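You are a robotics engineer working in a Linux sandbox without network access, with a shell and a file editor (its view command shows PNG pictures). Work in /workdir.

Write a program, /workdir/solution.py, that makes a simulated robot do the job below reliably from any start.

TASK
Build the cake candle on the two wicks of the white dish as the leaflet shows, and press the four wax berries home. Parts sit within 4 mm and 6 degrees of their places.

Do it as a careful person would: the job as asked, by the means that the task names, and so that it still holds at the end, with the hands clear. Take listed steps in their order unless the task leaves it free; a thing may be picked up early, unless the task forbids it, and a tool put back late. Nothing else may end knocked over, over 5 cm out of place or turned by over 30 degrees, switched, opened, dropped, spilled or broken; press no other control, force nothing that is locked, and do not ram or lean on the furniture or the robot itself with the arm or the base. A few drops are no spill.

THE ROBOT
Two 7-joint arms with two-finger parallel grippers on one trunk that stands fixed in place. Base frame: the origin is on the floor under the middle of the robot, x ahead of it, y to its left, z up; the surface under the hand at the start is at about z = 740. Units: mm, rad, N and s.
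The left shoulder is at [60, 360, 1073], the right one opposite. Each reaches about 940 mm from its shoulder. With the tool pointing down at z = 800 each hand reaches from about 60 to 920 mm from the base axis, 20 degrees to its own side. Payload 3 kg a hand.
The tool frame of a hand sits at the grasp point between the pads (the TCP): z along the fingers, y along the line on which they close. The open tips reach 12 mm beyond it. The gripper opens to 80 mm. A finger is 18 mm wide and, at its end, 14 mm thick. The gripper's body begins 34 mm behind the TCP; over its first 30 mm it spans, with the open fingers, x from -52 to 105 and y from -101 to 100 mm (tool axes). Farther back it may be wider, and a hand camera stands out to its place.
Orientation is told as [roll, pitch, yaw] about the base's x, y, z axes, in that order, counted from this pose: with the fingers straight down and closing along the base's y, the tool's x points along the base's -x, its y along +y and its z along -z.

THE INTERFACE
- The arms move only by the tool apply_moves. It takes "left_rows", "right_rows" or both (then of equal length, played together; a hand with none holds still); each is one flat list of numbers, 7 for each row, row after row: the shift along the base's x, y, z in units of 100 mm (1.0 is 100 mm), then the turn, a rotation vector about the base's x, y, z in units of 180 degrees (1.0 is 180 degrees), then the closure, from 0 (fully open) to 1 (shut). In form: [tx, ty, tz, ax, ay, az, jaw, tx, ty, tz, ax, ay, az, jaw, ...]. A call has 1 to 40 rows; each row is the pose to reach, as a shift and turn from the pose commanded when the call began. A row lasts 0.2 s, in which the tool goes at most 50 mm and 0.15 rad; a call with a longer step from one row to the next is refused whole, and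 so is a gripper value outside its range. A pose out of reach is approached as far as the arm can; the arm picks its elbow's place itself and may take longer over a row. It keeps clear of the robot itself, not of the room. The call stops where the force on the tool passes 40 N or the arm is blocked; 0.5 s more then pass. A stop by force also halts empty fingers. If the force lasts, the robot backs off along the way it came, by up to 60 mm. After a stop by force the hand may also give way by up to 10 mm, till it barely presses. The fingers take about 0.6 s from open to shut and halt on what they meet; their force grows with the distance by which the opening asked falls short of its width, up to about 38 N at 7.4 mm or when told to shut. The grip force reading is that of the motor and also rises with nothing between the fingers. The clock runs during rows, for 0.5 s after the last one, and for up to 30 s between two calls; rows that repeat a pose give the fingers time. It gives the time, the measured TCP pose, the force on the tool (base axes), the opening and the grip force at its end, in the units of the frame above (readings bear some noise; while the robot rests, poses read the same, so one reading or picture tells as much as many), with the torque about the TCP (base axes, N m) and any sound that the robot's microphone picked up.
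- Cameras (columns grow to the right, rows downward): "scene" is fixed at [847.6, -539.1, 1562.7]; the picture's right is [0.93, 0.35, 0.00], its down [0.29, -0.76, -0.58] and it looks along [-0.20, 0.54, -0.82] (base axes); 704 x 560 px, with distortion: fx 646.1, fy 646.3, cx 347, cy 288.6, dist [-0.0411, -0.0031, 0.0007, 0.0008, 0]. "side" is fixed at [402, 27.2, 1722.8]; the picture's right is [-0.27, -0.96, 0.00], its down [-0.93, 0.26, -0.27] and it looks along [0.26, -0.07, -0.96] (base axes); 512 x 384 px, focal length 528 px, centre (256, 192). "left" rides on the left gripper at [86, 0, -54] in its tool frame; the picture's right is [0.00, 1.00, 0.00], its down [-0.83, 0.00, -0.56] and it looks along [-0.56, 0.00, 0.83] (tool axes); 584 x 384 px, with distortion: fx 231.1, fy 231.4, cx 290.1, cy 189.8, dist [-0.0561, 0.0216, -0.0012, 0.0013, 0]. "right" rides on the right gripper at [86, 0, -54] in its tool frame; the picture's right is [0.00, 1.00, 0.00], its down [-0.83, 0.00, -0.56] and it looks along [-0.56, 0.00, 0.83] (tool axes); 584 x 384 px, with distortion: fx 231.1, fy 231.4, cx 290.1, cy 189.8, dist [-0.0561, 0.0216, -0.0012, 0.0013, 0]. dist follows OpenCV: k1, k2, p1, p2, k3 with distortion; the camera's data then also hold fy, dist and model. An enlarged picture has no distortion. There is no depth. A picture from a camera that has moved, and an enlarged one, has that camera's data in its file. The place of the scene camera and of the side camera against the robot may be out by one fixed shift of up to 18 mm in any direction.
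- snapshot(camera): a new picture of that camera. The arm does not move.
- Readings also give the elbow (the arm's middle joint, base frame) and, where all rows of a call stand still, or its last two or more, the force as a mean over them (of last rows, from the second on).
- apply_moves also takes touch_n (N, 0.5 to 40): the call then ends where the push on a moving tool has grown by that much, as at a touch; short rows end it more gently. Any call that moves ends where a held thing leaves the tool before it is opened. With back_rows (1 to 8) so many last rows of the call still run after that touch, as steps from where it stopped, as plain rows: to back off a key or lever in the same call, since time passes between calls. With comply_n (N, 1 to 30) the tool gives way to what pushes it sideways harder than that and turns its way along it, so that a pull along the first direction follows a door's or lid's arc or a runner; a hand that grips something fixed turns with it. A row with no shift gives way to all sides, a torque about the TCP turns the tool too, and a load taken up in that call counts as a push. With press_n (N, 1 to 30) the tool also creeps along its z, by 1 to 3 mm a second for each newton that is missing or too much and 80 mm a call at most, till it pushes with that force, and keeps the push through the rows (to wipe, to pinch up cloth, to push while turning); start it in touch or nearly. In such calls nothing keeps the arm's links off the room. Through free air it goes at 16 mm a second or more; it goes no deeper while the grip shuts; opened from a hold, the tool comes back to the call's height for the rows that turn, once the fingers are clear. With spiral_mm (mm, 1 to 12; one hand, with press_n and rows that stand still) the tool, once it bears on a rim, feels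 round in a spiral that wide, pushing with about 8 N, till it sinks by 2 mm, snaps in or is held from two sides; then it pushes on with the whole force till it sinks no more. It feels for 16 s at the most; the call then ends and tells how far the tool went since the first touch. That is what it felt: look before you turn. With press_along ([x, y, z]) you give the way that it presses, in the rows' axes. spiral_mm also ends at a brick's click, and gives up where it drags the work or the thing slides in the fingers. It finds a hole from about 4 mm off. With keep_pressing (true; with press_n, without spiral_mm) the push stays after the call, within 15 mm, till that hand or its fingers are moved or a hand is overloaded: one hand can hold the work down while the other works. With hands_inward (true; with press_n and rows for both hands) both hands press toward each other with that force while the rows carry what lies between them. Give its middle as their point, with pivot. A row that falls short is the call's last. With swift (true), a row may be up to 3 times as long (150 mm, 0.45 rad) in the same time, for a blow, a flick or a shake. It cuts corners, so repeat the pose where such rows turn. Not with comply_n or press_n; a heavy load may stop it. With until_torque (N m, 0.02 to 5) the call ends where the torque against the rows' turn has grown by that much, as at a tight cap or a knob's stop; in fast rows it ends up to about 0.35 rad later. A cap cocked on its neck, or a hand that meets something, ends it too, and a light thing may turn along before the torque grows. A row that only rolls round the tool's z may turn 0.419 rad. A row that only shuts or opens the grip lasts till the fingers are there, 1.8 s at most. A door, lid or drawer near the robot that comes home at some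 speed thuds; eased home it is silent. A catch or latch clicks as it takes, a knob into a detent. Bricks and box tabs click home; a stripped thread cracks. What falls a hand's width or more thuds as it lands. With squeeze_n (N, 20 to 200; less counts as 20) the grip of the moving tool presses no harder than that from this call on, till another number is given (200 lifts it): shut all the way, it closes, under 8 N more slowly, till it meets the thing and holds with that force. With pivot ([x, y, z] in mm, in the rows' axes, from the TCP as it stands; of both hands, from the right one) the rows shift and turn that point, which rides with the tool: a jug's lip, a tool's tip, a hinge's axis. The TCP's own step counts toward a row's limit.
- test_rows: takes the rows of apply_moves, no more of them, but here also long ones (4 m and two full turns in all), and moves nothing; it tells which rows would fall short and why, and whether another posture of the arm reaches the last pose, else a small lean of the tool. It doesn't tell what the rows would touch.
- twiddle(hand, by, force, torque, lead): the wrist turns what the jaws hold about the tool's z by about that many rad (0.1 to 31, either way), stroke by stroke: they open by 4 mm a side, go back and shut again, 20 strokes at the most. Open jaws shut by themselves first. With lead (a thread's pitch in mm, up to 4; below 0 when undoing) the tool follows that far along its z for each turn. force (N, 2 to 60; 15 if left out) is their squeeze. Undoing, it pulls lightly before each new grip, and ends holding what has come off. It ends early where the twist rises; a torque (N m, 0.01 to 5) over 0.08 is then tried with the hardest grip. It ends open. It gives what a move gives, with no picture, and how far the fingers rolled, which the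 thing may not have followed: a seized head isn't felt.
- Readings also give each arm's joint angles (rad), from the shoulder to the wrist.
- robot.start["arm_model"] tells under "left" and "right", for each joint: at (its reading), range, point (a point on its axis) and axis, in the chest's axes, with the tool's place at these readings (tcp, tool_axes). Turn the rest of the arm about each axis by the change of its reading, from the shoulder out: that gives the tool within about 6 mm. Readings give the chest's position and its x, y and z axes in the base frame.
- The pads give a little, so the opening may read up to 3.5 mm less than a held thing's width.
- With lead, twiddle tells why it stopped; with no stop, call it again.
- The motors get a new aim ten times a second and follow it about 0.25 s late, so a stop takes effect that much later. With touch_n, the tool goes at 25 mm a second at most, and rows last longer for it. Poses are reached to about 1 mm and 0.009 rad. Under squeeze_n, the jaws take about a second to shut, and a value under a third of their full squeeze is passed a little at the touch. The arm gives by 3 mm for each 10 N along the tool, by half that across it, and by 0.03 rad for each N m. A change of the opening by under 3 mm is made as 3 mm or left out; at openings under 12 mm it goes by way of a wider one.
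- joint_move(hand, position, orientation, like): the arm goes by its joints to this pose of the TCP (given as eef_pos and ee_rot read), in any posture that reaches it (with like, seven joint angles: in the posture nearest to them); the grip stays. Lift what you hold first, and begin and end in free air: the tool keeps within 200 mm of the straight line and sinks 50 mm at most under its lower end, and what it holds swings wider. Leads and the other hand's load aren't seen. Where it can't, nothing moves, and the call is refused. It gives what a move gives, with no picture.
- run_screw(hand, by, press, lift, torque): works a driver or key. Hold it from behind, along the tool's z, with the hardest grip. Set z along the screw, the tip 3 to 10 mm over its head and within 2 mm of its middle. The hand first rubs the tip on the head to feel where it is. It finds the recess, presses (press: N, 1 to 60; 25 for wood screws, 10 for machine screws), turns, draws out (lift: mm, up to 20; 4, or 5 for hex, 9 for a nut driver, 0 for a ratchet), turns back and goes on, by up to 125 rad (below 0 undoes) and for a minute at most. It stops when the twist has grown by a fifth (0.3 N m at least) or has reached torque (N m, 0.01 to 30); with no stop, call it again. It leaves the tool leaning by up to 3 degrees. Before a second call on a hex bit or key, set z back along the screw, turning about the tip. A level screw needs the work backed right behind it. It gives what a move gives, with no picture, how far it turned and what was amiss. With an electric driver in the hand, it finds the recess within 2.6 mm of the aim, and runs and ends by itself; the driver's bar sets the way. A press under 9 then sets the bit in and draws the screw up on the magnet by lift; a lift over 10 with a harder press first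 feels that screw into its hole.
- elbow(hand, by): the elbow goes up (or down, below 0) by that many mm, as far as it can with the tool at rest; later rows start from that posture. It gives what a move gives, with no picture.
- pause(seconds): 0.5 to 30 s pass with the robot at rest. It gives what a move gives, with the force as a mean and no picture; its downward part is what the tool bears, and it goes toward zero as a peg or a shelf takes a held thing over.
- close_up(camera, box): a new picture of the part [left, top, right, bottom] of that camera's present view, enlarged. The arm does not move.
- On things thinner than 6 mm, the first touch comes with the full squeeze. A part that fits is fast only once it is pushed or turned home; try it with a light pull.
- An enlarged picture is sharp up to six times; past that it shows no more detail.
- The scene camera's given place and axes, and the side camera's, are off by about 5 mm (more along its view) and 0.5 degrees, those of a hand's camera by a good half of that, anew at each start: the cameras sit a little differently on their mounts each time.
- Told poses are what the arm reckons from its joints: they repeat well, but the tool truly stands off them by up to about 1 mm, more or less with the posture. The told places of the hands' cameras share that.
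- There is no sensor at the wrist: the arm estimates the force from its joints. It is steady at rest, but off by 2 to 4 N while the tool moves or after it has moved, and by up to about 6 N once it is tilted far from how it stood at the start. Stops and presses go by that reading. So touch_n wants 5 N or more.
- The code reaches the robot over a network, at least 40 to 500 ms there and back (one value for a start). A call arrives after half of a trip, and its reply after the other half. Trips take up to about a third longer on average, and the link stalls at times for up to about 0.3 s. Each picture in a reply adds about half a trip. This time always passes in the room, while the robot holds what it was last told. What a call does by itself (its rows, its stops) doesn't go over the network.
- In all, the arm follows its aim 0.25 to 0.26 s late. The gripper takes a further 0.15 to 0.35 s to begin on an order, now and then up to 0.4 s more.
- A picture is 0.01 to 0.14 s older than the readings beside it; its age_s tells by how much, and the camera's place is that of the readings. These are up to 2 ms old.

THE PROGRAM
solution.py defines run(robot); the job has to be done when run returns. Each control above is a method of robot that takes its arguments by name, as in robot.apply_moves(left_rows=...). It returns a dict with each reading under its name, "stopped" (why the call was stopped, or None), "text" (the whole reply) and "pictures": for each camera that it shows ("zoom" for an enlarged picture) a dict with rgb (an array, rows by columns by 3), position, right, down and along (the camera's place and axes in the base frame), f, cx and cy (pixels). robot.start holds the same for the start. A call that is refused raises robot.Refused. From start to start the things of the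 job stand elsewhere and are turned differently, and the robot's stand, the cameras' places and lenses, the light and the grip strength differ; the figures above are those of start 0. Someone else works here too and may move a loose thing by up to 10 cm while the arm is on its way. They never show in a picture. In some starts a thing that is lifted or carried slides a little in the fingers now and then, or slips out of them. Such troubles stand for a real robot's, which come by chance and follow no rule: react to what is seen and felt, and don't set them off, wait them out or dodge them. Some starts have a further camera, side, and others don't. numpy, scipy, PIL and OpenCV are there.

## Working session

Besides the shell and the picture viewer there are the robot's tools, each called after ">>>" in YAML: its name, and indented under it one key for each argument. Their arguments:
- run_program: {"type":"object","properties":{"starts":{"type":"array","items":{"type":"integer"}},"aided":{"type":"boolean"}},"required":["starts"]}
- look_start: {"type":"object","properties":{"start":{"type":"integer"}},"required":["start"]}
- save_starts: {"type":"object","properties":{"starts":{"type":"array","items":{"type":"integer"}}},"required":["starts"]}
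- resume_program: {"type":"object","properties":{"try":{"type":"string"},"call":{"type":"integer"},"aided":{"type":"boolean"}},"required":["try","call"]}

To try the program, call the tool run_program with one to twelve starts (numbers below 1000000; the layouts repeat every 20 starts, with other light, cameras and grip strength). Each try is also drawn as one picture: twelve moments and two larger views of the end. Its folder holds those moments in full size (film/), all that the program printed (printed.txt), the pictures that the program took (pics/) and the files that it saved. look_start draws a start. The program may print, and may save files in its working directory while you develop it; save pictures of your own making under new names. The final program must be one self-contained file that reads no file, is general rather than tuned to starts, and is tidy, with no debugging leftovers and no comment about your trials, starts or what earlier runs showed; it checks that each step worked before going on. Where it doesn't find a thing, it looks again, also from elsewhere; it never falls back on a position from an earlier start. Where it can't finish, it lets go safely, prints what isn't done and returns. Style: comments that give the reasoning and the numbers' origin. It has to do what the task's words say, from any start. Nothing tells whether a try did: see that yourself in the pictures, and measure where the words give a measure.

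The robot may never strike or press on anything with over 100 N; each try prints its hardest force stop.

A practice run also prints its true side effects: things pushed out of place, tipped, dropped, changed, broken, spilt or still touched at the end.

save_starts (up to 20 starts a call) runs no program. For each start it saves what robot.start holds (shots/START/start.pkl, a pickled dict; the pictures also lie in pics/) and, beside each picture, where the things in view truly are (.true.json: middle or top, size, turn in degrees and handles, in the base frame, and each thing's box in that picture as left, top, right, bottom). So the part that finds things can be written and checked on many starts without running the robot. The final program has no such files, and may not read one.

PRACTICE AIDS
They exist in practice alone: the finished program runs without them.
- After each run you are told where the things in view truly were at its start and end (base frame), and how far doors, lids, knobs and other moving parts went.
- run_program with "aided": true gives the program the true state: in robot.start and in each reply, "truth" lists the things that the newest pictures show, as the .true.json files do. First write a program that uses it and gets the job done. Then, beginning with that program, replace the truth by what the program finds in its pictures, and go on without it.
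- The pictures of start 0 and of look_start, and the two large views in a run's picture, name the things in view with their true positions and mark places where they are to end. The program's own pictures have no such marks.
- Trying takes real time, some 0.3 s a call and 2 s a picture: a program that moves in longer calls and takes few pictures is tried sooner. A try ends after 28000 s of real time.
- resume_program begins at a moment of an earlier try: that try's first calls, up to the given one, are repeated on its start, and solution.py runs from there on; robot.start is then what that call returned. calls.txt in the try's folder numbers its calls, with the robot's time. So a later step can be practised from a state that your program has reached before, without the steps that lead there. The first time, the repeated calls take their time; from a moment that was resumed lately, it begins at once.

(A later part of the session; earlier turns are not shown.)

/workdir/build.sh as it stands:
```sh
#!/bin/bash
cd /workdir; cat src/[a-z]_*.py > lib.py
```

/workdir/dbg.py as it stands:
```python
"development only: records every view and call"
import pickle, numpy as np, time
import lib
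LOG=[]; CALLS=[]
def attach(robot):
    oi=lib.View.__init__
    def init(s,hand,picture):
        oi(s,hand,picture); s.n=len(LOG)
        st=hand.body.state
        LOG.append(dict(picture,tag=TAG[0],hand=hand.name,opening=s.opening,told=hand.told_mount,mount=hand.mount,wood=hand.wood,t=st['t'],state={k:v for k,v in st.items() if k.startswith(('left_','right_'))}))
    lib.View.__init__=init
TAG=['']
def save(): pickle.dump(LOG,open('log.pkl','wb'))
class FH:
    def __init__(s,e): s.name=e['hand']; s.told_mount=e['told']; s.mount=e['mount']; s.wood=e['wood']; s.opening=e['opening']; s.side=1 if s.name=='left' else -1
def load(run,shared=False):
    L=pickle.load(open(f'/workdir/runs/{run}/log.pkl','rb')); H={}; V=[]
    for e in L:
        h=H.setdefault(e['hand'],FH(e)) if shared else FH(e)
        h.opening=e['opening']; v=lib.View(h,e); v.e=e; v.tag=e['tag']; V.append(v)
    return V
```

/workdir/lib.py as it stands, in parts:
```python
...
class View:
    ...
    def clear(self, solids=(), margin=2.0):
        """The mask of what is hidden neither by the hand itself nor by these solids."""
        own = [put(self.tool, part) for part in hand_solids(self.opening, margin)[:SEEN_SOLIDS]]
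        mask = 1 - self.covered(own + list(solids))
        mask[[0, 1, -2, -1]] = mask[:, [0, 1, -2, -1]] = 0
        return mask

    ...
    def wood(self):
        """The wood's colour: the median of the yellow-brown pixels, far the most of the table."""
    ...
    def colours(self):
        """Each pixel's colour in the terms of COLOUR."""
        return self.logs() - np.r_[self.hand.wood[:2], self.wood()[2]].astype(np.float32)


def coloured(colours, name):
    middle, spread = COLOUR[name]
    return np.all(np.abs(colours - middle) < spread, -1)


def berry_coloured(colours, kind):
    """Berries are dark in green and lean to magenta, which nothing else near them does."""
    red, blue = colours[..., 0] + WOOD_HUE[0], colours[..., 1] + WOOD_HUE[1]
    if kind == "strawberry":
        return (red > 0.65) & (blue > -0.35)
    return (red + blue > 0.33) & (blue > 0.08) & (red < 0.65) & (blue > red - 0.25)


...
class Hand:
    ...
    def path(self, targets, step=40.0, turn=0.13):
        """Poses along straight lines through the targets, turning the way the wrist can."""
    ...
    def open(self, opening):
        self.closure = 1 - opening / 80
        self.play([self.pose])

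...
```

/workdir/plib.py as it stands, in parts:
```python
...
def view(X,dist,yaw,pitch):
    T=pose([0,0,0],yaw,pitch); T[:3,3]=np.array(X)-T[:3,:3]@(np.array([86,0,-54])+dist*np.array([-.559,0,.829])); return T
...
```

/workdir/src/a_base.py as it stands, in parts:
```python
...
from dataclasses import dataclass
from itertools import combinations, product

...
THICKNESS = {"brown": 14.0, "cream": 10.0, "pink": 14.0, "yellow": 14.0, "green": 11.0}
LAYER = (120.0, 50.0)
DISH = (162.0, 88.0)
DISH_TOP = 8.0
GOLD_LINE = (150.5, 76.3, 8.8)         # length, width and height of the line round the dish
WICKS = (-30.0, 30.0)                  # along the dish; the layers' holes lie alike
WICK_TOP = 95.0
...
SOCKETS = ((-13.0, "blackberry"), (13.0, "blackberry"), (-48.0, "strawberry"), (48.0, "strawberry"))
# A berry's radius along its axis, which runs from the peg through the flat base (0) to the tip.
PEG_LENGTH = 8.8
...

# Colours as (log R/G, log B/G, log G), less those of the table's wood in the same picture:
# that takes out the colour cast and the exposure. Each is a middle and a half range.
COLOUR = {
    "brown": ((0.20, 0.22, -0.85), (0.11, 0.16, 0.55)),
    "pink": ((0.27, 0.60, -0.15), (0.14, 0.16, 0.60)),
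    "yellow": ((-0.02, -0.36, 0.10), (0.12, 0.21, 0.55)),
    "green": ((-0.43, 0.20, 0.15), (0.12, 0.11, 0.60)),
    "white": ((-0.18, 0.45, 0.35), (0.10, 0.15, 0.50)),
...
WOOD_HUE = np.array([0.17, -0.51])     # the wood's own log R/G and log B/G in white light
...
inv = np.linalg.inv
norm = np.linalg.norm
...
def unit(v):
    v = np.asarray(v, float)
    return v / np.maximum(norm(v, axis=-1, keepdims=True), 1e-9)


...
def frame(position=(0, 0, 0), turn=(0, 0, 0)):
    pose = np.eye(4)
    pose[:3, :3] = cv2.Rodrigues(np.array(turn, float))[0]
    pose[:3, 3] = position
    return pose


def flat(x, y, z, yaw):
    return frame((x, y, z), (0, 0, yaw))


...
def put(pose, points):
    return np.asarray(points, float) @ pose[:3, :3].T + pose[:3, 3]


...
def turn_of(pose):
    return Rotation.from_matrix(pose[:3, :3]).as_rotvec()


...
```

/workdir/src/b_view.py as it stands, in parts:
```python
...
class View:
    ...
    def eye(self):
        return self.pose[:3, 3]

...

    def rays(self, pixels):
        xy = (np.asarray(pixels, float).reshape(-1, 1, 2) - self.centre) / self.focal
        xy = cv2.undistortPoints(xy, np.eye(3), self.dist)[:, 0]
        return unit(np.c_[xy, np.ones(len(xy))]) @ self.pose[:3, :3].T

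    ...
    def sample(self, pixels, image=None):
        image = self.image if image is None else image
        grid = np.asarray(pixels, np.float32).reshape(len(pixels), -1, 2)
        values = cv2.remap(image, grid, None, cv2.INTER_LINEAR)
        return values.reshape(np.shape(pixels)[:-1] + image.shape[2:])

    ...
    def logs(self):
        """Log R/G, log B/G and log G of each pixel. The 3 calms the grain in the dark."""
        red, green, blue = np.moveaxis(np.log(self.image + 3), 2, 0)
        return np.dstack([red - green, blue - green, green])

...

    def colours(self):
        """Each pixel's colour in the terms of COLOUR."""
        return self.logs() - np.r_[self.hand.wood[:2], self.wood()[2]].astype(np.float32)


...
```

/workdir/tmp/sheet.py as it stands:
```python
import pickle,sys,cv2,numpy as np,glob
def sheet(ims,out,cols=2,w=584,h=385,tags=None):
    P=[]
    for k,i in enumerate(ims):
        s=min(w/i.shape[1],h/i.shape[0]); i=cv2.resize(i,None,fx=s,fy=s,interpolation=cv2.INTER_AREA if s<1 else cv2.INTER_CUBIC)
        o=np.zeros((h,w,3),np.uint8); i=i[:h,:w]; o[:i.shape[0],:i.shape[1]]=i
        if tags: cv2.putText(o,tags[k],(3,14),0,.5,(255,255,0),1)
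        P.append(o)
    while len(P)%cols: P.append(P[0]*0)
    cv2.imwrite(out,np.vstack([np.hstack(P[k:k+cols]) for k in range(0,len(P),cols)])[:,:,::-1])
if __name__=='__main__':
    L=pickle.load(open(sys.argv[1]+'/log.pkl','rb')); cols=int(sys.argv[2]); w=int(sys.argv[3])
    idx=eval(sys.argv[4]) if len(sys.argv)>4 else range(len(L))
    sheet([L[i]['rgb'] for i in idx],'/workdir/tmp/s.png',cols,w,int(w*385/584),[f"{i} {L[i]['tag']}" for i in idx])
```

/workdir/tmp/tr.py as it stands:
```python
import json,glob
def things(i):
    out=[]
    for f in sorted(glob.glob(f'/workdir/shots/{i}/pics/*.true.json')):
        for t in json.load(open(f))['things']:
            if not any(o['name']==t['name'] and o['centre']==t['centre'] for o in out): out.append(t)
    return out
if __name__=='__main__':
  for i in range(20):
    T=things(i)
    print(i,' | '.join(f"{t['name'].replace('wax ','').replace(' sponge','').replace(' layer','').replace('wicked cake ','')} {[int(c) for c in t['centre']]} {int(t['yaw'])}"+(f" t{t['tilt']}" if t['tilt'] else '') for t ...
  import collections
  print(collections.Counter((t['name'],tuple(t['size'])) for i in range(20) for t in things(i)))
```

```bash
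cd /workdir; cat > tmp/c1.py <<'EOF'
import sys; sys.path[:0]=['/workdir','/workdir/tmp']
from lib import *
import dbg
from sheet import sheet
PAL={'brown':(120,60,30),'pink':(255,120,200),'yellow':(255,255,0),'green':(0,255,0),'white':(255,255,255),'wood':(90,80,50),'mat':(40,90,80)}
ims=[]
for run,idx in[('011_start0',(2,-1)),('011_start5',(1,5)),('011_start16',(0,7)),('011_start18',(3,8))]:
    V=dbg.load(run,True); S=[v for v in V if v.tag=='survey']
    for h in{v.hand for v in V}:
        h.wood=np.median([v.wood() for v in S if v.hand is h],0); h.wood=np.median([v.wood() for v in S if v.hand is h],0); print(run,h.name,h.wood.round(2))
    for i in idx:
        v=S[i]; c=v.colours(); o=np.zeros_like(v.rgb)
        for k in['wood','mat','brown','pink','yellow','green','white']: o[coloured(c,k)]=PAL[k]
        o[berry_coloured(c,'strawberry')]=(255,0,0); o[berry_coloured(c,'blackberry')]=(120,0,255)
        o[v.clear()==0]//=3
        ims+=[v.rgb,o]
sheet(ims,'/workdir/tmp/s.png',4,470,309)
EOF
python tmp/c1.py
```

```text
011_start0 left [ 0.18 -0.49  4.75]
011_start0 right [ 0.16 -0.48  4.92]
011_start5 right [ 0.19 -0.51  4.87]
011_start5 left [ 0.17 -0.5   4.79]
011_start16 right [ 0.18 -0.5   4.91]
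011_start16 left [ 0.16 -0.49  4.93]
011_start18 right [ 0.19 -0.5   4.81]
011_start18 left [ 0.2  -0.5   4.94]
```

View /workdir/tmp/s.png

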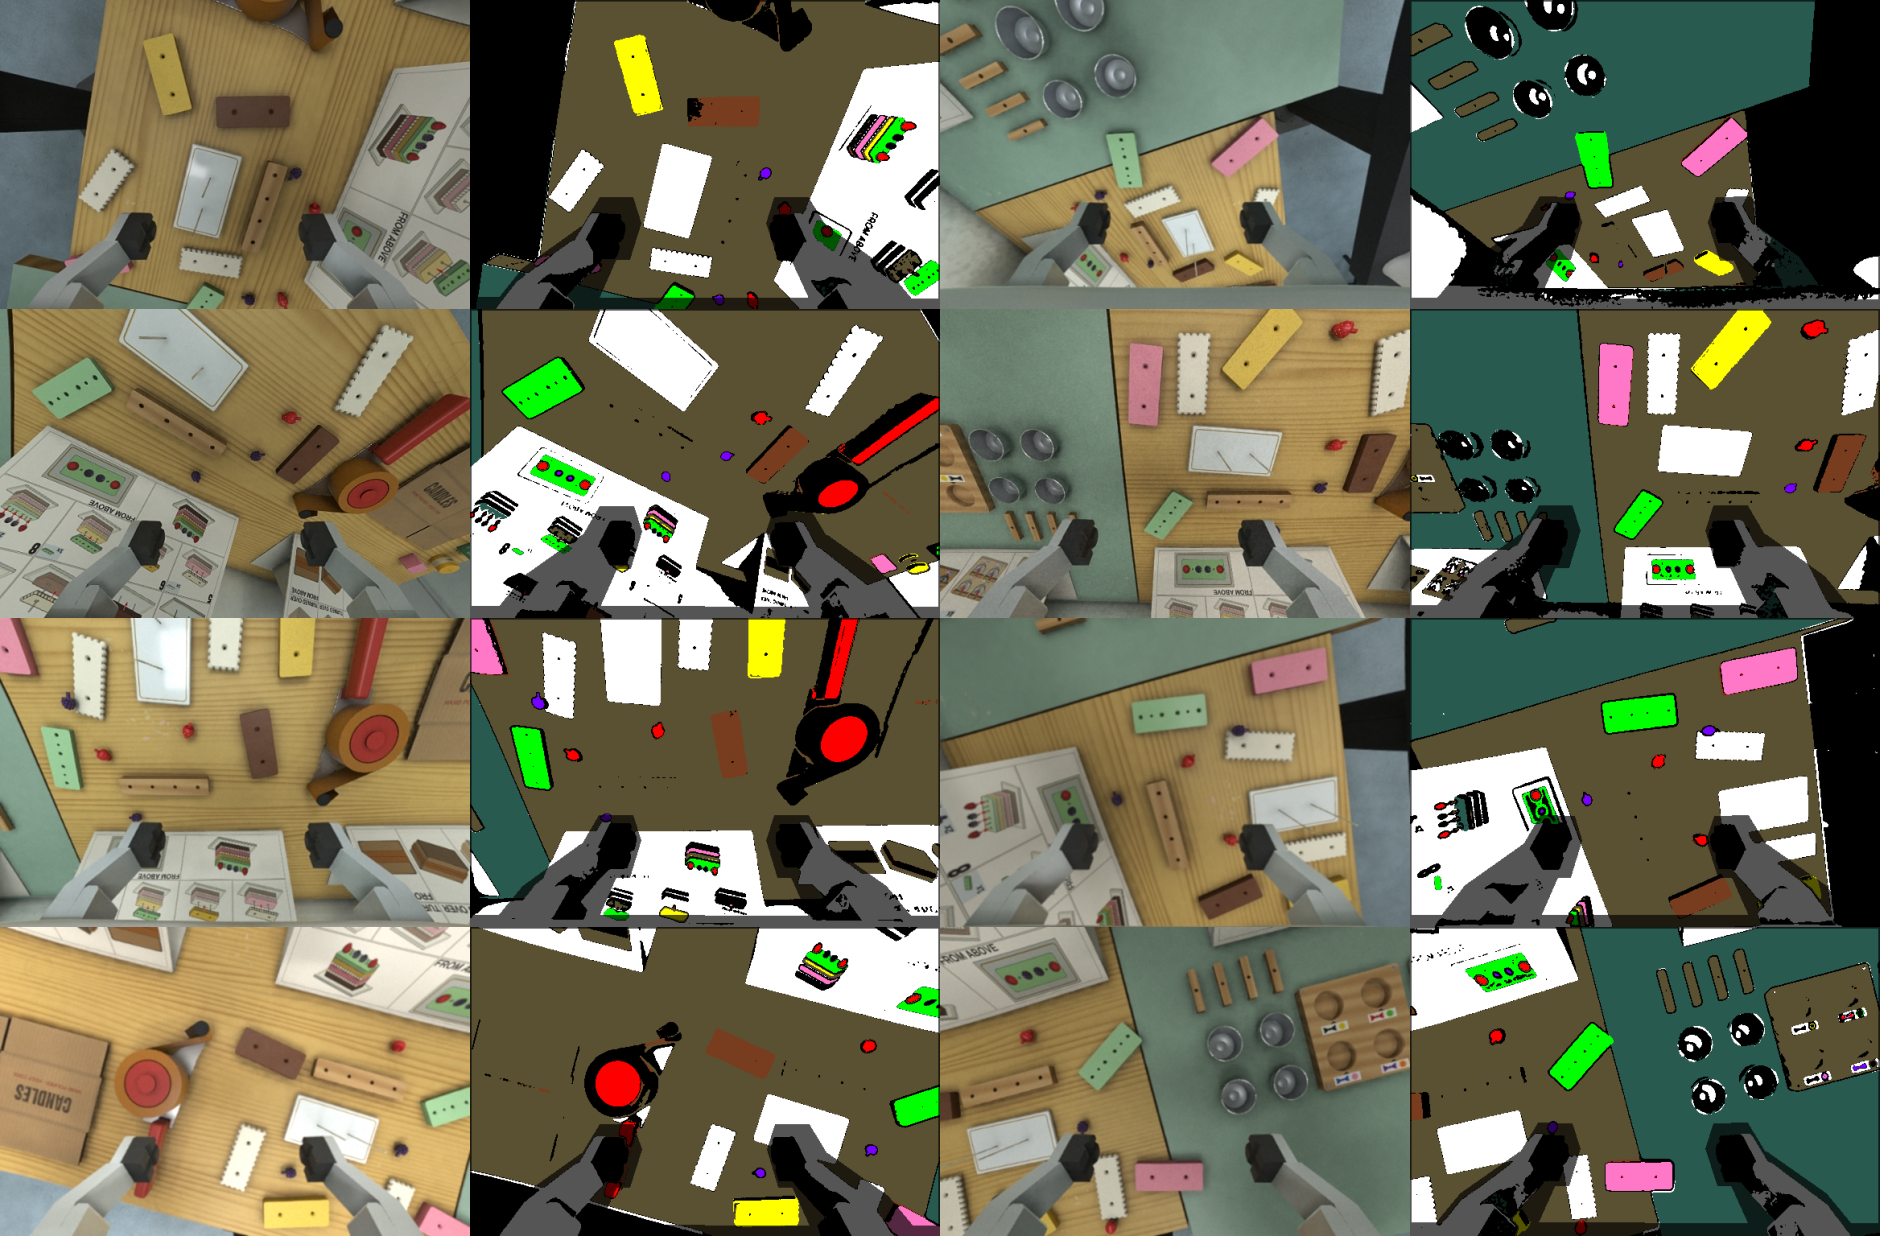

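```bash
cd /workdir; cat > src/d_fit.py <<'EOF'
# ---------------------------------------------------------------------------------------------
# Measuring: a part's outline is laid over the pictures and moved till it fits
# ---------------------------------------------------------------------------------------------
def slab(size, rings, corner=4.5):
    """A block with rounded corners, from rings of (inset, height) over its underside's middle."""
    points = []
    for (inset, z), quarter, step in product(rings, range(4), range(4)):
        angle = (quarter + step / 3) * np.pi / 2
        sign = np.sign([np.cos((quarter + 0.5) * np.pi / 2), np.sin((quarter + 0.5) * np.pi / 2)])
        centre = sign * (np.array(size) / 2 - corner - inset)
        points.append([*(centre + corner * np.array([np.cos(angle), np.sin(angle)])), z])
    return np.array(points)


def lathe(profile):
    """A round solid about the z axis, from (z, radius) pairs."""
    angles = np.arange(24) * np.pi / 12
    return np.array([[r * np.cos(a), r * np.sin(a), z] for z, r in profile for a in angles])


# Each shape is a list of convex pieces. The cream's beaded rim is taken at its mean size.
SHAPES = {kind: [slab(LAYER, [(0, 0), (0, thickness)])] for kind, thickness in THICKNESS.items()}
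SHAPES["cream"] = [slab(LAYER, [(4, 0), (2.2, 1.8), (0.9, 5), (2.2, 8.2), (4, 10)])]
SHAPES["dish"] = [slab(DISH, [(0.5, 2), (0, 4), (0, 7), (1.5, DISH_TOP)], 5)]
SHAPES.update({kind: [lathe(profile), lathe(PEG)] for kind, profile in PROFILE.items()})


@dataclass(eq=False)
class Part:
    kind: str
    pose: np.ndarray       # of a slab: its underside's middle, x along it; of a berry: z to the tip

    @property
    def place(self):
        return self.pose[:3, 3]

    def solids(self, margin=0.0):
        """The convex pieces in the base frame, each blown up by the margin."""
        return [put(self.pose, piece + margin * np.sign(piece - piece.mean(0))) for piece in SHAPES[self.kind]]


def outline(view, kind, pose):
    """Points of a shape on its outline in a view, with their pixels and outward normals."""
    found, hulls = [], []
    for piece in SHAPES[kind]:
        pixels = view.pixels(put(pose, piece)).astype(np.float32)
        order = cv2.convexHull(pixels, returnPoints=False)[:, 0]
        order = np.r_[order, order[0]]
        run = np.r_[0, np.cumsum(norm(np.diff(pixels[order], axis=0), axis=1))]
        stops = np.linspace(0, run[-1], int(np.clip(run[-1] / 4, 24, 140)), endpoint=False)
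        points, ahead = [np.stack([np.interp(stops + lead, run, piece[order, k]) for k in range(3)], 1) for lead in (0, 0.5)]
        here = view.pixels(put(pose, points))
        tangents = unit(view.pixels(put(pose, ahead)) - here)
        found.append((points, here, tangents[:, ::-1] * (1, -1)))
        hulls.append(pixels[order])
    bare = [[all(cv2.pointPolygonTest(hull, tuple(pixel), True) < -2 for k, hull in enumerate(hulls) if k != own)
             for pixel in found[own][1]] for own in range(len(found))]
    return [np.vstack([piece[column][keep] for piece, keep in zip(found, bare)]) for column in range(3)]


def likeness(view, kind, solids=()):
    """1 where a view has the part's colour, -1 where not, 0 where the hand or a solid is before it."""
    return (2 * view.mask(kind).astype(np.float32) - 1) * view.clear(solids)


class Trace:
    """Where a part's outline truly runs in a view, within a reach (mm) of where it is expected."""

    def __init__(self, view, like, kind, pose, reach):
        points, pixels, normals = outline(view, kind, pose)
        scale = view.scale(put(pose, points))
        span = int(np.clip(reach * np.median(scale), 3, 90)) + 4
        steps = np.arange(-span, span + 1.0)
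        lines = view.sample(pixels[:, None] + steps[:, None] * normals[:, None], like)
        # Going outward, the part ends where the longest run of its colour ends.
        total = np.cumsum(lines - 1e-3, axis=1)
        end = np.argmax(total - np.minimum.accumulate(total, axis=1), axis=1)
        near = np.take_along_axis(lines, np.clip(end[:, None] + np.arange(-3, 5), 0, 2 * span), 1)
        good = (near[:, :3].mean(1) > 0.3) & (near[:, -3:].mean(1) < -0.3) & (end >= 3) & (end < 2 * span - 3)
        # The colour test shifts a blurred edge a little; the steepest change of colour does not.
        fine = (steps[end] + 0.5)[:, None] + np.arange(-3.5, 4, 0.5)
        colours = view.sample(pixels[:, None] + fine[..., None] * normals[:, None])
        weight = np.sum((colours[:, 2:] - colours[:, :-2]) ** 2, axis=2) ** 2 + 1e-6
        shift = np.sum(weight * fine[:, 1:-1], 1) / weight.sum(1)
        self.view, self.points, self.normals, self.scale = view, points[good], normals[good], scale[good]
        self.pixels = (pixels + shift[:, None] * normals)[good]
        self.visible = np.count_nonzero(np.all(view.sample(pixels[:, None] + steps[span - 4:span + 5, None] * normals[:, None], like) != 0, 1))

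    def misfit(self, pose, camera=None):
        """By how many mm the outline at this pose passes each traced point."""
        return np.sum((self.view.pixels(put(pose, self.points), camera) - self.pixels) * self.normals, 1) / self.scale


def fit(kind, guess, views, slack, reach=8.0, solids=(), holders=None):
    """The pose that fits these views best, and the share of the visible outline that agrees.

    slack tells how far the pose may be from the guess along and about its own axes (mm, rad).
    For a part in a hand, holders gives that hand's pose in each view, and the pose is in its frame.
    """
    holders = holders or [np.eye(4)] * len(views)
    likes = [likeness(view, kind, solids) for view in views]
    slack = np.array(slack, float)
    # Arms stand up to 1 mm off their told poses, so each further view may be shifted that much.
    state = np.zeros(6 + 3 * (len(views) - 1))

    def poses(state):
        pose = guess @ frame(state[:3] * slack[:3], state[3:6] * slack[3:])
        return [frame(shift) @ holder @ pose for shift, holder in zip([np.zeros(3), *state[6:].reshape(-1, 3)], holders)]

    for width in (reach, reach * 0.6, reach * 0.3, 1.5, 1.0):
        width = max(width, 1.0)
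        traces = [Trace(view, like, kind, pose, width) for view, like, pose in zip(views, likes, poses(state))]

        def misfit(state):
            errors = np.concatenate([trace.misfit(pose) for trace, pose in zip(traces, poses(state))])
            return np.r_[tamed(errors, width / 3), state]

        state = least_squares(misfit, state, max_nfev=8).x
    agreeing = sum(np.count_nonzero(np.abs(trace.misfit(pose)) < 1.0 + 1 / trace.scale) for trace, pose in zip(traces, poses(state)))
    return inv(holders[0]) @ poses(state)[0], agreeing / max(sum(trace.visible for trace in traces), 30)


def tamed(errors, width):
    """Errors whose squares grow only slowly beyond the width, so that stray ones count for little."""
    return np.sign(errors) * width * np.sqrt(np.log1p((errors / width) ** 2))


def calibrate(hand, views, parts):
    """Finds how the camera truly sits on the hand: the one mount with which all views agree."""
    pairs = [(view, likeness(view, part.kind), k) for view in views for k, part in enumerate(parts) if view.shows(part.place)]
    guesses = [part.pose for part in parts]
    state = np.zeros(6 + 3 * len(parts))

    def unpack(state):
        mount = hand.told_mount @ frame(state[:3], state[3:6] / 200)
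        return mount, [guess @ flat(x, y, 0, turn / 50) for guess, (x, y, turn) in zip(guesses, state[6:].reshape(-1, 3))]

    for reach in (14, 8, 4, 2, 1.5):
        hand.mount, poses = unpack(state)
        traces = [(Trace(view, like, parts[k].kind, poses[k], reach), k) for view, like, k in pairs]

        def misfit(state):
            mount, poses = unpack(state)
            errors = np.concatenate([trace.misfit(poses[k], trace.view.tool @ mount) for trace, k in traces])
            return np.r_[tamed(errors, reach / 4), state / 10]

        state = least_squares(misfit, state, max_nfev=6).x
    hand.mount, poses = unpack(state)
    for part, pose in zip(parts, poses):
        part.pose = pose
EOF
python - <<'EOF'
import re
s=open('/workdir/src/a_base.py').read()
s=s.replace('DISH_TOP = 8.0\nGOLD_LINE = (150.5, 76.3, 8.8)         # length, width and height of the line round the dish\n','DISH_TOP = 9.0\n')
a=s.index('# A berry\'s radius'); b=s.index('# Colours as')
s=s[:a]+'''# A berry's radius along its axis, from the middle of its thick part (0) toward the tip.
BASE = -8.0                            # its flat base, from which the peg sticks out
PEG_END = BASE - 8.8
PEG = [(PEG_END, 1.8), (PEG_END + 1, 2.7), (BASE + 1, 2.7)]
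PROFILE = {
    "blackberry": [(BASE, 7.2), (-5.5, 8.6), (-0.7, 9.2), (4, 8.6), (8.5, 6.4), (11.7, 2.0)],
    "strawberry": [(BASE, 7.3), (-4.7, 10.1), (-1, 10.25), (3, 9.8), (7, 7.9), (12.5, 4.9), (14.3, 3.2), (15, 1.0)],
}

'''+s[b:]
s=s.replace('"brown": ((0.20, 0.22, -0.85), (0.11, 0.16, 0.55))','"brown": ((0.19, 0.29, -0.80), (0.14, 0.21, 0.60))')
open('/workdir/src/a_base.py','w').write(s)
s=open('/workdir/src/b_view.py').read()
a=s.index('    def colours(self):')
s=s[:a]+'''    @cached_property
    def colours(self):
        """Each pixel's colour in the terms of COLOUR."""
        return self.logs() - np.r_[self.hand.wood[:2], self.wood()[2]].astype(np.float32)

    def mask(self, kind):
        """The pixels that have the colour of this kind of thing."""
        if kind in PROFILE:            # berries are dark in green and lean to magenta, like nothing near them
            red, blue = self.colours[..., 0] + WOOD_HUE[0], self.colours[..., 1] + WOOD_HUE[1]
            if kind == "strawberry":
                return (red > 0.65) & (blue > -0.35)
            return (red + blue > 0.33) & (blue > 0.08) & (red < 0.65) & (blue > red - 0.25)
        middle, spread = COLOUR["white" if kind in ("cream", "dish") else kind]
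        return np.all(np.abs(self.colours - middle) < spread, -1)


'''
s=s.replace('''    def rays(self, pixels):''','''    def shows(self, points):
        pixels = self.pixels(points)
        return np.all((pixels > 0) & (pixels < self.size), -1)

    def rays(self, pixels):''')
open('/workdir/src/b_view.py','w').write(s)
s=open('/workdir/src/a_base.py').read()
s=s.replace('from itertools','from functools import cached_property\nfrom itertools')
open('/workdir/src/a_base.py','w').write(s)
EOF
./build.sh
cat > tmp/c2.py <<'EOF'
import sys,time; sys.path[:0]=['/workdir','/workdir/tmp']
from lib import *
import dbg
from tr import things
np.set_printoptions(precision=2,suppress=True,linewidth=170)
def parts(i):
    o=[]
    for t in things(i):
        k=[k for k in list(THICKNESS)+['dish'] if k in t['name'] and ('wax' in t['name'] or 'dish' in t['name'])]
        if k: o.append(Part(k[0],flat(t['centre'][0],t['centre'][1],740,np.radians(t['yaw']))))
    return o
def prep(run):
    V=dbg.load(run,True); S=[v for v in V if v.tag=='survey']
    H=sorted({v.hand for v in V},key=lambda h:h.name)
    for h in H:
        for _ in 1,2: h.wood=np.median([v.wood() for v in S if v.hand is h],0)
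    return V,H
if __name__=='__main__':
  for i in(0,5,16,18):
    V,H=prep(f'011_start{i}')
    for h in H:
      for tags in(('survey',),('survey','dish','fingers'),('dish','fingers')):
        P=parts(i); T=parts(i); t=time.time(); h.mount=h.told_mount
        calibrate(h,[v for v in V if v.hand is h and v.tag in tags],P)
        d=inv(h.told_mount)@h.mount; e=np.array([p.place-q.place for p,q in zip(P,T)])[:,:2]
        print(i,h.name,tags[-1][:3],d[:3,3],np.degrees(turn_of(d)),'tcp in cam',inv(h.mount)[:3,3],'err',e.mean(0),e.std(0),round(time.time()-t,1))
EOF
python tmp/c2.py
```

```text
0 left sur [ 3.38 -2.06  1.52] [-0.05  0.19 -0.32] tcp in cam [-3.95 42.98 91.8 ] err [-2.55 -4.79] [4.12 4.79] 1.4
0 left fin [ 3.35 -3.    2.09] [-0.16  0.2  -0.32] tcp in cam [-3.95 43.74 91.31] err [-2.61 -4.34] [3.75 4.79] 2.0
0 left fin [ 2.47 -3.57  1.76] [-0.24  0.37 -0.35] tcp in cam [-3.37 44.19 91.7 ] err [ 0.49 -2.97] [2.83 5.3 ] 0.7
0 right sur [-0.34  0.26 -9.93] [0.01 0.08 0.02] tcp in cam [  0.75  40.27 102.25] err [-1.31  0.35] [2.31 2.88] 1.5
0 right fin [-1.18 -0.45 -9.25] [-0.09  0.13  0.18] tcp in cam [  1.62  40.8  101.65] err [-0.72  0.29] [1.82 2.88] 2.2
0 right fin [ 0.07 -0.66 -9.7 ] [-0.09 -0.14  0.36] tcp in cam [  0.99  41.   102.09] err [-0.75  0.09] [1.77 2.53] 0.7
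5 left sur [ 0.87 -3.23 -3.62] [ 0.11  0.02 -0.2 ] tcp in cam [-0.93 44.27 96.84] err [ 0.   -2.21] [2.55 2.75] 1.3
5 left fin [ 0.52 -3.61 -2.92] [ 0.05  0.07 -0.29] tcp in cam [-0.73 44.55 96.18] err [ 0.58 -1.8 ] [2.6  2.58] 1.9
5 left fin [-0.5  -4.63 -3.1 ] [-0.14  0.25 -0.27] tcp in cam [-0.01 45.26 96.51] err [ 1.07 -1.34] [2.61 2.  ] 0.6
5 right sur [ 3.56 -1.16 -0.02] [ 0.04  0.08 -0.4 ] tcp in cam [-4.51 41.7  93.28] err [-1.32  2.04] [1.42 1.23] 1.4
5 right fin [ 3.63 -2.45  0.56] [-0.15  0.   -0.32] tcp in cam [-4.39 42.68 92.86] err [-0.71  2.54] [1.41 2.41] 2.0
5 right fin [ 4.48 -2.99  0.48] [-0.25 -0.19 -0.18] tcp in cam [-4.83 43.06 93.02] err [-0.55  2.81] [3.65 5.92] 0.6
16 left sur [-0.15  2.42 -1.02] [ 0.13 -0.09 -0.16] tcp in cam [ 0.09 38.67 94.13] err [-1.48 -2.76] [0.84 4.71] 1.4
16 left fin [-0.44  0.71 -0.32] [-0.05 -0.08 -0.01] tcp in cam [ 0.45 40.08 93.56] err [-1.15 -1.69] [0.9  4.36] 2.1
16 left fin [-1.19  0.15 -0.22] [-0.16  0.06  0.  ] tcp in cam [ 0.99 40.47 93.53] err [-1.36 -2.46] [3.18 8.19] 0.8
16 right sur [2.76 1.29 0.7 ] [-0.06  0.23 -0.09] tcp in cam [-2.82 39.82 93.2 ] err [-3.02  1.13] [0.92 1.93] 1.3
16 right fin [2.81 0.89 1.34] [-0.06  0.15 -0.15] tcp in cam [-2.79 40.2  92.57] err [-2.28 -0.36] [0.9  1.56] 1.9
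16 right fin [3.33 0.79 0.52] [-0.09  0.01 -0.28] tcp in cam [-3.18 40.25 93.42] err [-1.84 -1.64] [0.66 7.21] 0.8
18 left sur [ 3.64 -1.42  0.2 ] [-0.22  0.09 -0.11] tcp in cam [-3.67 41.94 92.91] err [-1.01 -1.54] [1.86 1.53] 1.4
18 left fin [ 2.41 -1.69  0.08] [-0.22  0.24 -0.03] tcp in cam [-2.64 42.23 93.03] err [-2.08 -2.65] [3.43 4.32] 1.8
18 left fin [ 2.49 -2.95 -0.14] [-0.49  0.21  0.44] tcp in cam [-2.31 43.06 93.46] err [-1.69 -2.36] [3.5  4.44] 0.5
18 right sur [1.37 0.69 5.36] [-0.38 -0.2  -0.14] tcp in cam [-1.67 38.83 87.76] err [-0.45  3.72] [1.7  3.41] 1.4
18 right fin [1.19 0.12 6.25] [-0.47 -0.22  0.04] tcp in cam [-1.33 39.29 86.93] err [0.55 3.68] [1.33 3.27] 1.8
18 right fin [1.58 0.78 5.26] [-0.3  -0.33  0.32] tcp in cam [-1.37 38.9  87.8 ] err [1.08 2.47] [1.31 3.18] 0.5
```

```bash
cd /workdir; cat > tmp/c3.py <<'EOF'
from c2 import *
from sheet import sheet
def draw(v,parts,z=2,trace=None):
    im=cv2.resize(v.rgb,None,fx=z,fy=z,interpolation=cv2.INTER_CUBIC)
    for p in parts:
        if not v.shows(p.place): continue
        for q in outline(v,p.kind,p.pose)[1]: cv2.circle(im,tuple(np.round((q+.5)*z-.5).astype(int)),0,(255,0,0),-1)
        if trace:
            t=Trace(v,likeness(v,p.kind),p.kind,p.pose,trace)
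            for q in t.pixels: cv2.circle(im,tuple(np.round((q+.5)*z-.5).astype(int)),0,(0,0,255),-1)
    return im
if __name__=='__main__':
    V,H=prep('011_start0'); h=H[0]
    P=parts(0); T=parts(0); W=[v for v in V if v.hand is h and v.tag in('survey','dish')]
    calibrate(h,W,P)
    for p,q in zip(P,T): print(p.kind,p.place-q.place,[(len(t.points),round(float(np.median(t.misfit(p.pose))),2)) for t in[Trace(v,likeness(v,p.kind),p.kind,p.pose,2) for v in W if v.shows(p.place)] if len(t.points)])
    sheet([draw(W[i],P,2,2) for i in(0,2,6,8)],'/workdir/tmp/s.png',2,900,592)
EOF
cd tmp; python c3.py
```

```text
dish [-0.7  -0.71  0.  ] [(80, 0.24), (99, 0.4), (82, 0.36), (78, 0.21), (46, 0.06), (140, 0.07), (139, 0.07), (139, 0.13), (140, 0.03), (139, 0.62)]
brown [-1.03 -1.15  0.  ] [(53, -0.04), (57, 0.52), (63, -0.55), (58, 0.08), (27, 0.21), (8, -0.01), (46, -0.09)]
cream [-0.77 -1.98  0.  ] [(50, 0.57), (51, 0.13), (49, 0.84), (50, 0.85), (29, 0.46), (75, 0.66), (93, -0.45), (83, 0.05), (33, 0.29)]
pink [-12.12  -9.56   0.  ] [(19, -0.25), (11, 0.19)]
cream [-2.08 -1.45  0.  ] [(61, 0.61), (51, 0.96)]
yellow [-1.27 -1.31  0.  ] [(65, 0.3), (70, 0.35), (65, 0.96), (47, 0.8), (47, 2.66)]
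green [  3.06 -14.5    0.  ] [(27, 0.25), (23, 4.67)]
```

View /workdir/tmp/s.png

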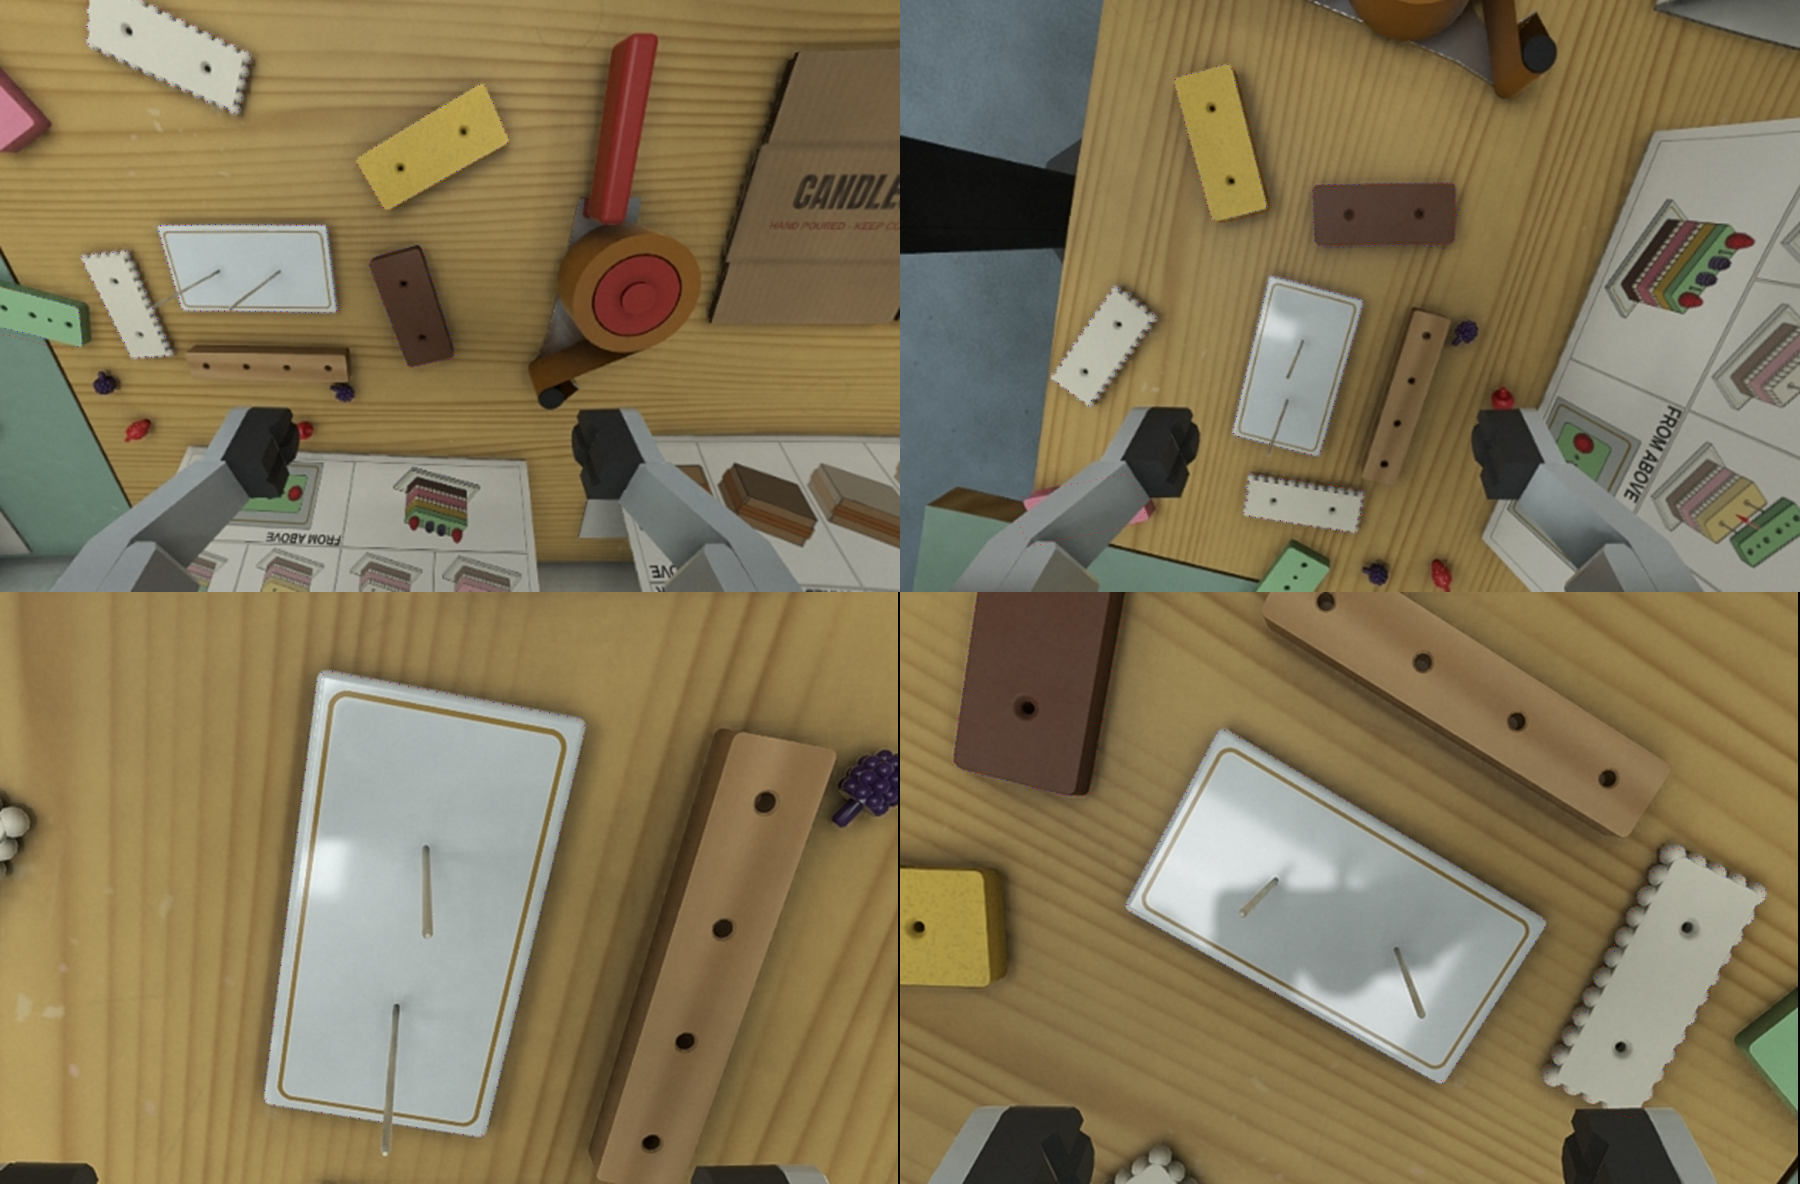

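```bash
cd /workdir; python - <<'EOF'
s=open('/workdir/src/d_fit.py').read()
a=s.index('def outline('); b=s.index('    def misfit(self, pose, camera')
s=s[:a]+'''def outline(view, pieces, pose):
    """Points of convex pieces on their common outline in a view, with pixels and outward normals."""
    found, hulls = [], []
    for piece in pieces:
        pixels = view.pixels(put(pose, piece)).astype(np.float32)
        order = cv2.convexHull(pixels, returnPoints=False)[:, 0]
        order = np.r_[order, order[0]]
        run = np.r_[0, np.cumsum(norm(np.diff(pixels[order], axis=0), axis=1))]
        stops = np.linspace(0, run[-1], int(np.clip(run[-1] / 4, 24, 140)), endpoint=False)
        points, ahead = [np.stack([np.interp(stops + lead, run, piece[order, k]) for k in range(3)], 1) for lead in (0, 0.5)]
        here = view.pixels(put(pose, points))
        tangents = unit(view.pixels(put(pose, ahead)) - here)
        found.append((points, here, tangents[:, ::-1] * (1, -1)))
        hulls.append(pixels[order])
    bare = [[all(cv2.pointPolygonTest(hull, tuple(pixel), True) < -2 for k, hull in enumerate(hulls) if k != own)
             for pixel in found[own][1]] for own in range(len(found))]
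    return [np.vstack([piece[column][keep] for piece, keep in zip(found, bare)]) for column in range(3)]


def likeness(view, kind, solids=()):
    """1 where a view has the part's colour, -1 where not, 0 where the hand or a solid is before it."""
    return (2 * view.mask(kind).astype(np.float32) - 1) * view.clear(solids)


class Trace:
    """Where a part's outline truly runs in a view, within a reach (mm) of where it is expected."""

    def __init__(self, view, like, kind, pose, reach):
        points, pixels, normals = outline(view, TOP_FACES.get(kind, SHAPES[kind]), pose)
        scale = view.scale(put(pose, points))
        span = int(np.clip(reach * np.median(scale), 3, 90)) + 4
        steps = np.arange(-span, span + 1.0)
        lines = view.sample(pixels[:, None] + steps[:, None] * normals[:, None], like)
        seen = np.all(lines[:, span - 4:span + 5] != 0, 1)
        # Going outward, the part ends where the longest run of its colour ends.
        total = np.cumsum(lines - 1e-3, axis=1)
        end = np.argmax(total - np.minimum.accumulate(total, axis=1), axis=1)
        near = np.take_along_axis(lines, np.clip(end[:, None] + np.arange(-3, 5), 0, 2 * span), 1)
        good = (near[:, :3].mean(1) > 0.3) & (near[:, -3:].mean(1) < -0.3) & (end >= 3) & (end < 2 * span - 3)
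        shift = steps[end] + 0.5
        if kind in TOP_FACES:
            # Where a side shows beyond the top's edge, only its shade marks that edge. It is
            # taken once the other edges have brought the outline close.
            side = np.sum((view.pixels(put(pose, points * (1, 1, 0))) - pixels) * normals, 1)
            shift[side > 1] = 0
            good = np.where(side > 1, (side > 4) & (reach < 2.5) & seen & (lines[:, span - 3] > 0), good)
            seen &= (side <= 1) | (side > 4)
        # The colour test shifts a blurred edge a little; the steepest change of colour does not.
        fine = shift[:, None] + np.arange(-3.5, 4, 0.5)
        colours = view.sample(pixels[:, None] + fine[..., None] * normals[:, None])
        weight = np.sum((colours[:, 2:] - colours[:, :-2]) ** 2, axis=2) ** 2 + 1e-6
        shift = np.sum(weight * fine[:, 1:-1], 1) / weight.sum(1)
        self.view, self.points, self.normals, self.scale = view, points[good], normals[good], scale[good]
        self.pixels = (pixels + shift[:, None] * normals)[good]
        self.visible = np.count_nonzero(seen | good)

'''+s[b:]
s=s.replace('''SHAPES.update({kind: [lathe''','''TOP_FACES = {kind: [slab(LAYER, [(0, THICKNESS[kind])])] for kind in THICKNESS if kind != "cream"}
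SHAPES.update({kind: [lathe''')
open('/workdir/src/d_fit.py','w').write(s)
s=open('/workdir/tmp/c3.py').read().replace("outline(v,p.kind,p.pose)","outline(v,TOP_FACES.get(p.kind,SHAPES[p.kind]),p.pose)")
open('/workdir/tmp/c3.py','w').write(s)
EOF
./build.sh; cd tmp; python c3.py; python c2.py
```

```text
dish [-0.69 -0.71  0.  ] [(80, 0.23), (99, 0.41), (82, 0.36), (78, 0.23), (46, 0.06), (140, 0.06), (139, 0.08), (139, 0.15), (140, 0.03), (139, 0.64)]
brown [-1.09 -0.94  0.  ] [(26, -0.25), (28, 0.68), (63, -0.47), (37, -0.36), (43, 0.03), (44, 0.2), (80, 0.15)]
cream [-0.74 -2.    0.  ] [(50, 0.47), (50, -0.02), (49, 0.78), (49, 0.86), (29, 0.51), (75, 0.67), (93, -0.39), (83, 0.05), (33, 0.25)]
pink [-0.93 -1.71  0.  ] [(19, 0.02), (11, -0.39)]
cream [-2.09 -1.48  0.  ] [(61, 0.58), (51, 0.96)]
yellow [-1.3  -1.24  0.  ] [(65, 0.3), (70, 0.23), (35, 0.43), (25, 0.52), (31, 0.03)]
green [-1.61 -1.82  0.  ] [(32, -0.05), (11, -0.21), (16, -0.56), (7, 0.14)]
0 left sur [ 3.4  -2.05  1.59] [-0.05  0.19 -0.31] tcp in cam [-3.96 42.96 91.73] err [-1.27 -1.94] [0.46 0.49] 1.4
0 left fin [ 3.42 -2.89  2.15] [-0.14  0.19 -0.33] tcp in cam [-4.   43.66 91.24] err [-1.17 -1.44] [0.45 0.43] 2.1
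0 left fin [ 2.89 -3.1   1.76] [-0.15  0.29 -0.4 ] tcp in cam [-3.7  43.86 91.62] err [-0.8  -0.95] [0.6  0.78] 0.7
0 right sur [-0.37  0.16 -9.65] [-0.    0.07  0.04] tcp in cam [  0.82  40.34 101.98] err [-0.56 -0.96] [0.8  0.51] 1.6
0 right fin [-1.16 -0.43 -9.26] [-0.08  0.13  0.16] tcp in cam [  1.58  40.79 101.65] err [-0.18 -0.98] [0.56 0.44] 2.3
0 right fin [-0.11 -0.54 -9.65] [-0.07 -0.1   0.38] tcp in cam [  1.1   40.93 102.03] err [-0.17 -0.82] [0.42 0.67] 0.7
5 left sur [ 0.93 -3.17 -3.52] [ 0.11  0.01 -0.21] tcp in cam [-0.98 44.21 96.74] err [-0.67 -0.66] [0.57 0.46] 1.4
5 left fin [ 0.75 -3.46 -2.83] [ 0.07  0.03 -0.27] tcp in cam [-0.88 44.43 96.08] err [-0.24 -0.23] [0.47 0.34] 1.9
5 left fin [ 0.18 -3.76 -3.21] [ 0.03  0.12 -0.33] tcp in cam [-0.53 44.67 96.48] err [ 0.34 -0.18] [0.37 0.45] 0.6
5 right sur [ 3.61 -1.27  0.22] [ 0.02  0.06 -0.37] tcp in cam [-4.49 41.77 93.06] err [-0.81  1.65] [0.97 1.21] 1.4
5 right fin [ 3.13 -1.85  0.64] [-0.05  0.1  -0.3 ] tcp in cam [-4.02 42.25 92.69] err [-0.51  1.43] [0.82 1.02] 1.9
5 right fin [ 4.35 -2.29  0.49] [-0.11 -0.16 -0.09] tcp in cam [-4.67 42.59 92.91] err [0.05 0.76] [0.68 1.36] 0.6
16 left sur [-0.13  2.39 -1.02] [ 0.13 -0.09 -0.15] tcp in cam [ 0.08 38.7  94.13] err [-1.13 -0.83] [0.78 0.87] 1.4
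16 left fin [-0.47  1.18 -0.4 ] [ 0.03 -0.08  0.01] tcp in cam [ 0.49 39.75 93.58] err [-0.76  0.2 ] [0.49 0.46] 2.0
16 left fin [-0.51  1.04 -0.35] [ 0.03 -0.08 -0.01] tcp in cam [ 0.53 39.88 93.53] err [-0.34  0.1 ] [0.51 0.43] 0.8
16 right sur [2.97 1.07 0.86] [-0.07  0.18 -0.08] tcp in cam [-2.95 40.   93.05] err [-2.54  0.74] [0.84 1.46] 1.3
16 right fin [2.55 0.8  1.35] [-0.08  0.2  -0.15] tcp in cam [-2.59 40.26 92.57] err [-1.92 -1.13] [0.38 0.7 ] 2.0
16 right fin [ 2.4  -0.42  0.72] [-0.34  0.21 -0.26] tcp in cam [-2.55 41.05 93.39] err [-1.8  -0.86] [0.81 0.96] 0.8
18 left sur [ 2.79 -0.65  0.44] [-0.11  0.23 -0.14] tcp in cam [-3.07 41.35 92.58] err [-0.17 -0.48] [0.91 0.61] 1.4
18 left fin [ 2.35 -1.54  0.11] [-0.2   0.26 -0.04] tcp in cam [-2.61 42.09 92.98] err [-0.57 -0.09] [0.77 0.62] 1.8
18 left fin [ 2.28 -1.87 -0.19] [-0.26  0.26  0.19] tcp in cam [-2.37 42.36 93.32] err [-0.4   0.34] [0.23 0.97] 0.5
18 right sur [1.67 0.86 5.75] [-0.34 -0.25 -0.14] tcp in cam [-1.9  38.73 87.34] err [-0.04  1.25] [1.03 1.44] 1.4
18 right fin [1.27 0.39 6.24] [-0.41 -0.24  0.03] tcp in cam [-1.39 39.1  86.9 ] err [0.71 1.56] [0.64 1.81] 1.8
18 right fin [1.15 1.54 5.23] [-0.14 -0.24  0.36] tcp in cam [-1.05 38.37 87.72] err [0.78 1.6 ] [1.01 2.56] 0.5
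```

```bash
cd /workdir; cat > tmp/c4.py <<'EOF'
from c2 import *
from sheet import sheet
ims=[]
for i,k in((0,0),(5,1),(18,1)):
    V,H=prep(f'011_start{i}'); h=H[k]
    calibrate(h,[v for v in V if v.hand is h and v.tag],parts(i))
    v=[v for v in V if v.hand is h and v.tag=='fingers'][1]; print(v.opening,v.focal)
    for s in(-1,1):
        c=v.pixels(put(v.tool,[0,s*46,3])).astype(int); x0=max(c[0]-75,0); y0=c[1]-70
        im=(np.clip(v.rgb[y0:y0+140,x0:x0+150]/255.,0,1)**.5*255).astype(np.uint8); im=cv2.resize(im,None,fx=4,fy=4,interpolation=cv2.INTER_CUBIC)
        for p in box((-9,9),(s*40,s*54.5),(-6,12)):
            q=(v.pixels(put(v.tool,p))-(x0,y0)+.5)*4; cv2.circle(im,tuple(q.astype(int)),3,(255,0,0) if p[0]>0 else (0,0,255),-1)
        ims.append(im)
sheet(ims,'/workdir/tmp/s.png',3,520,485)
EOF
cd tmp; python c4.py
```

```text
80.0 [379.2 379.2]
79.9 [379.3 379.3]
79.9 [378.2 378.2]
```

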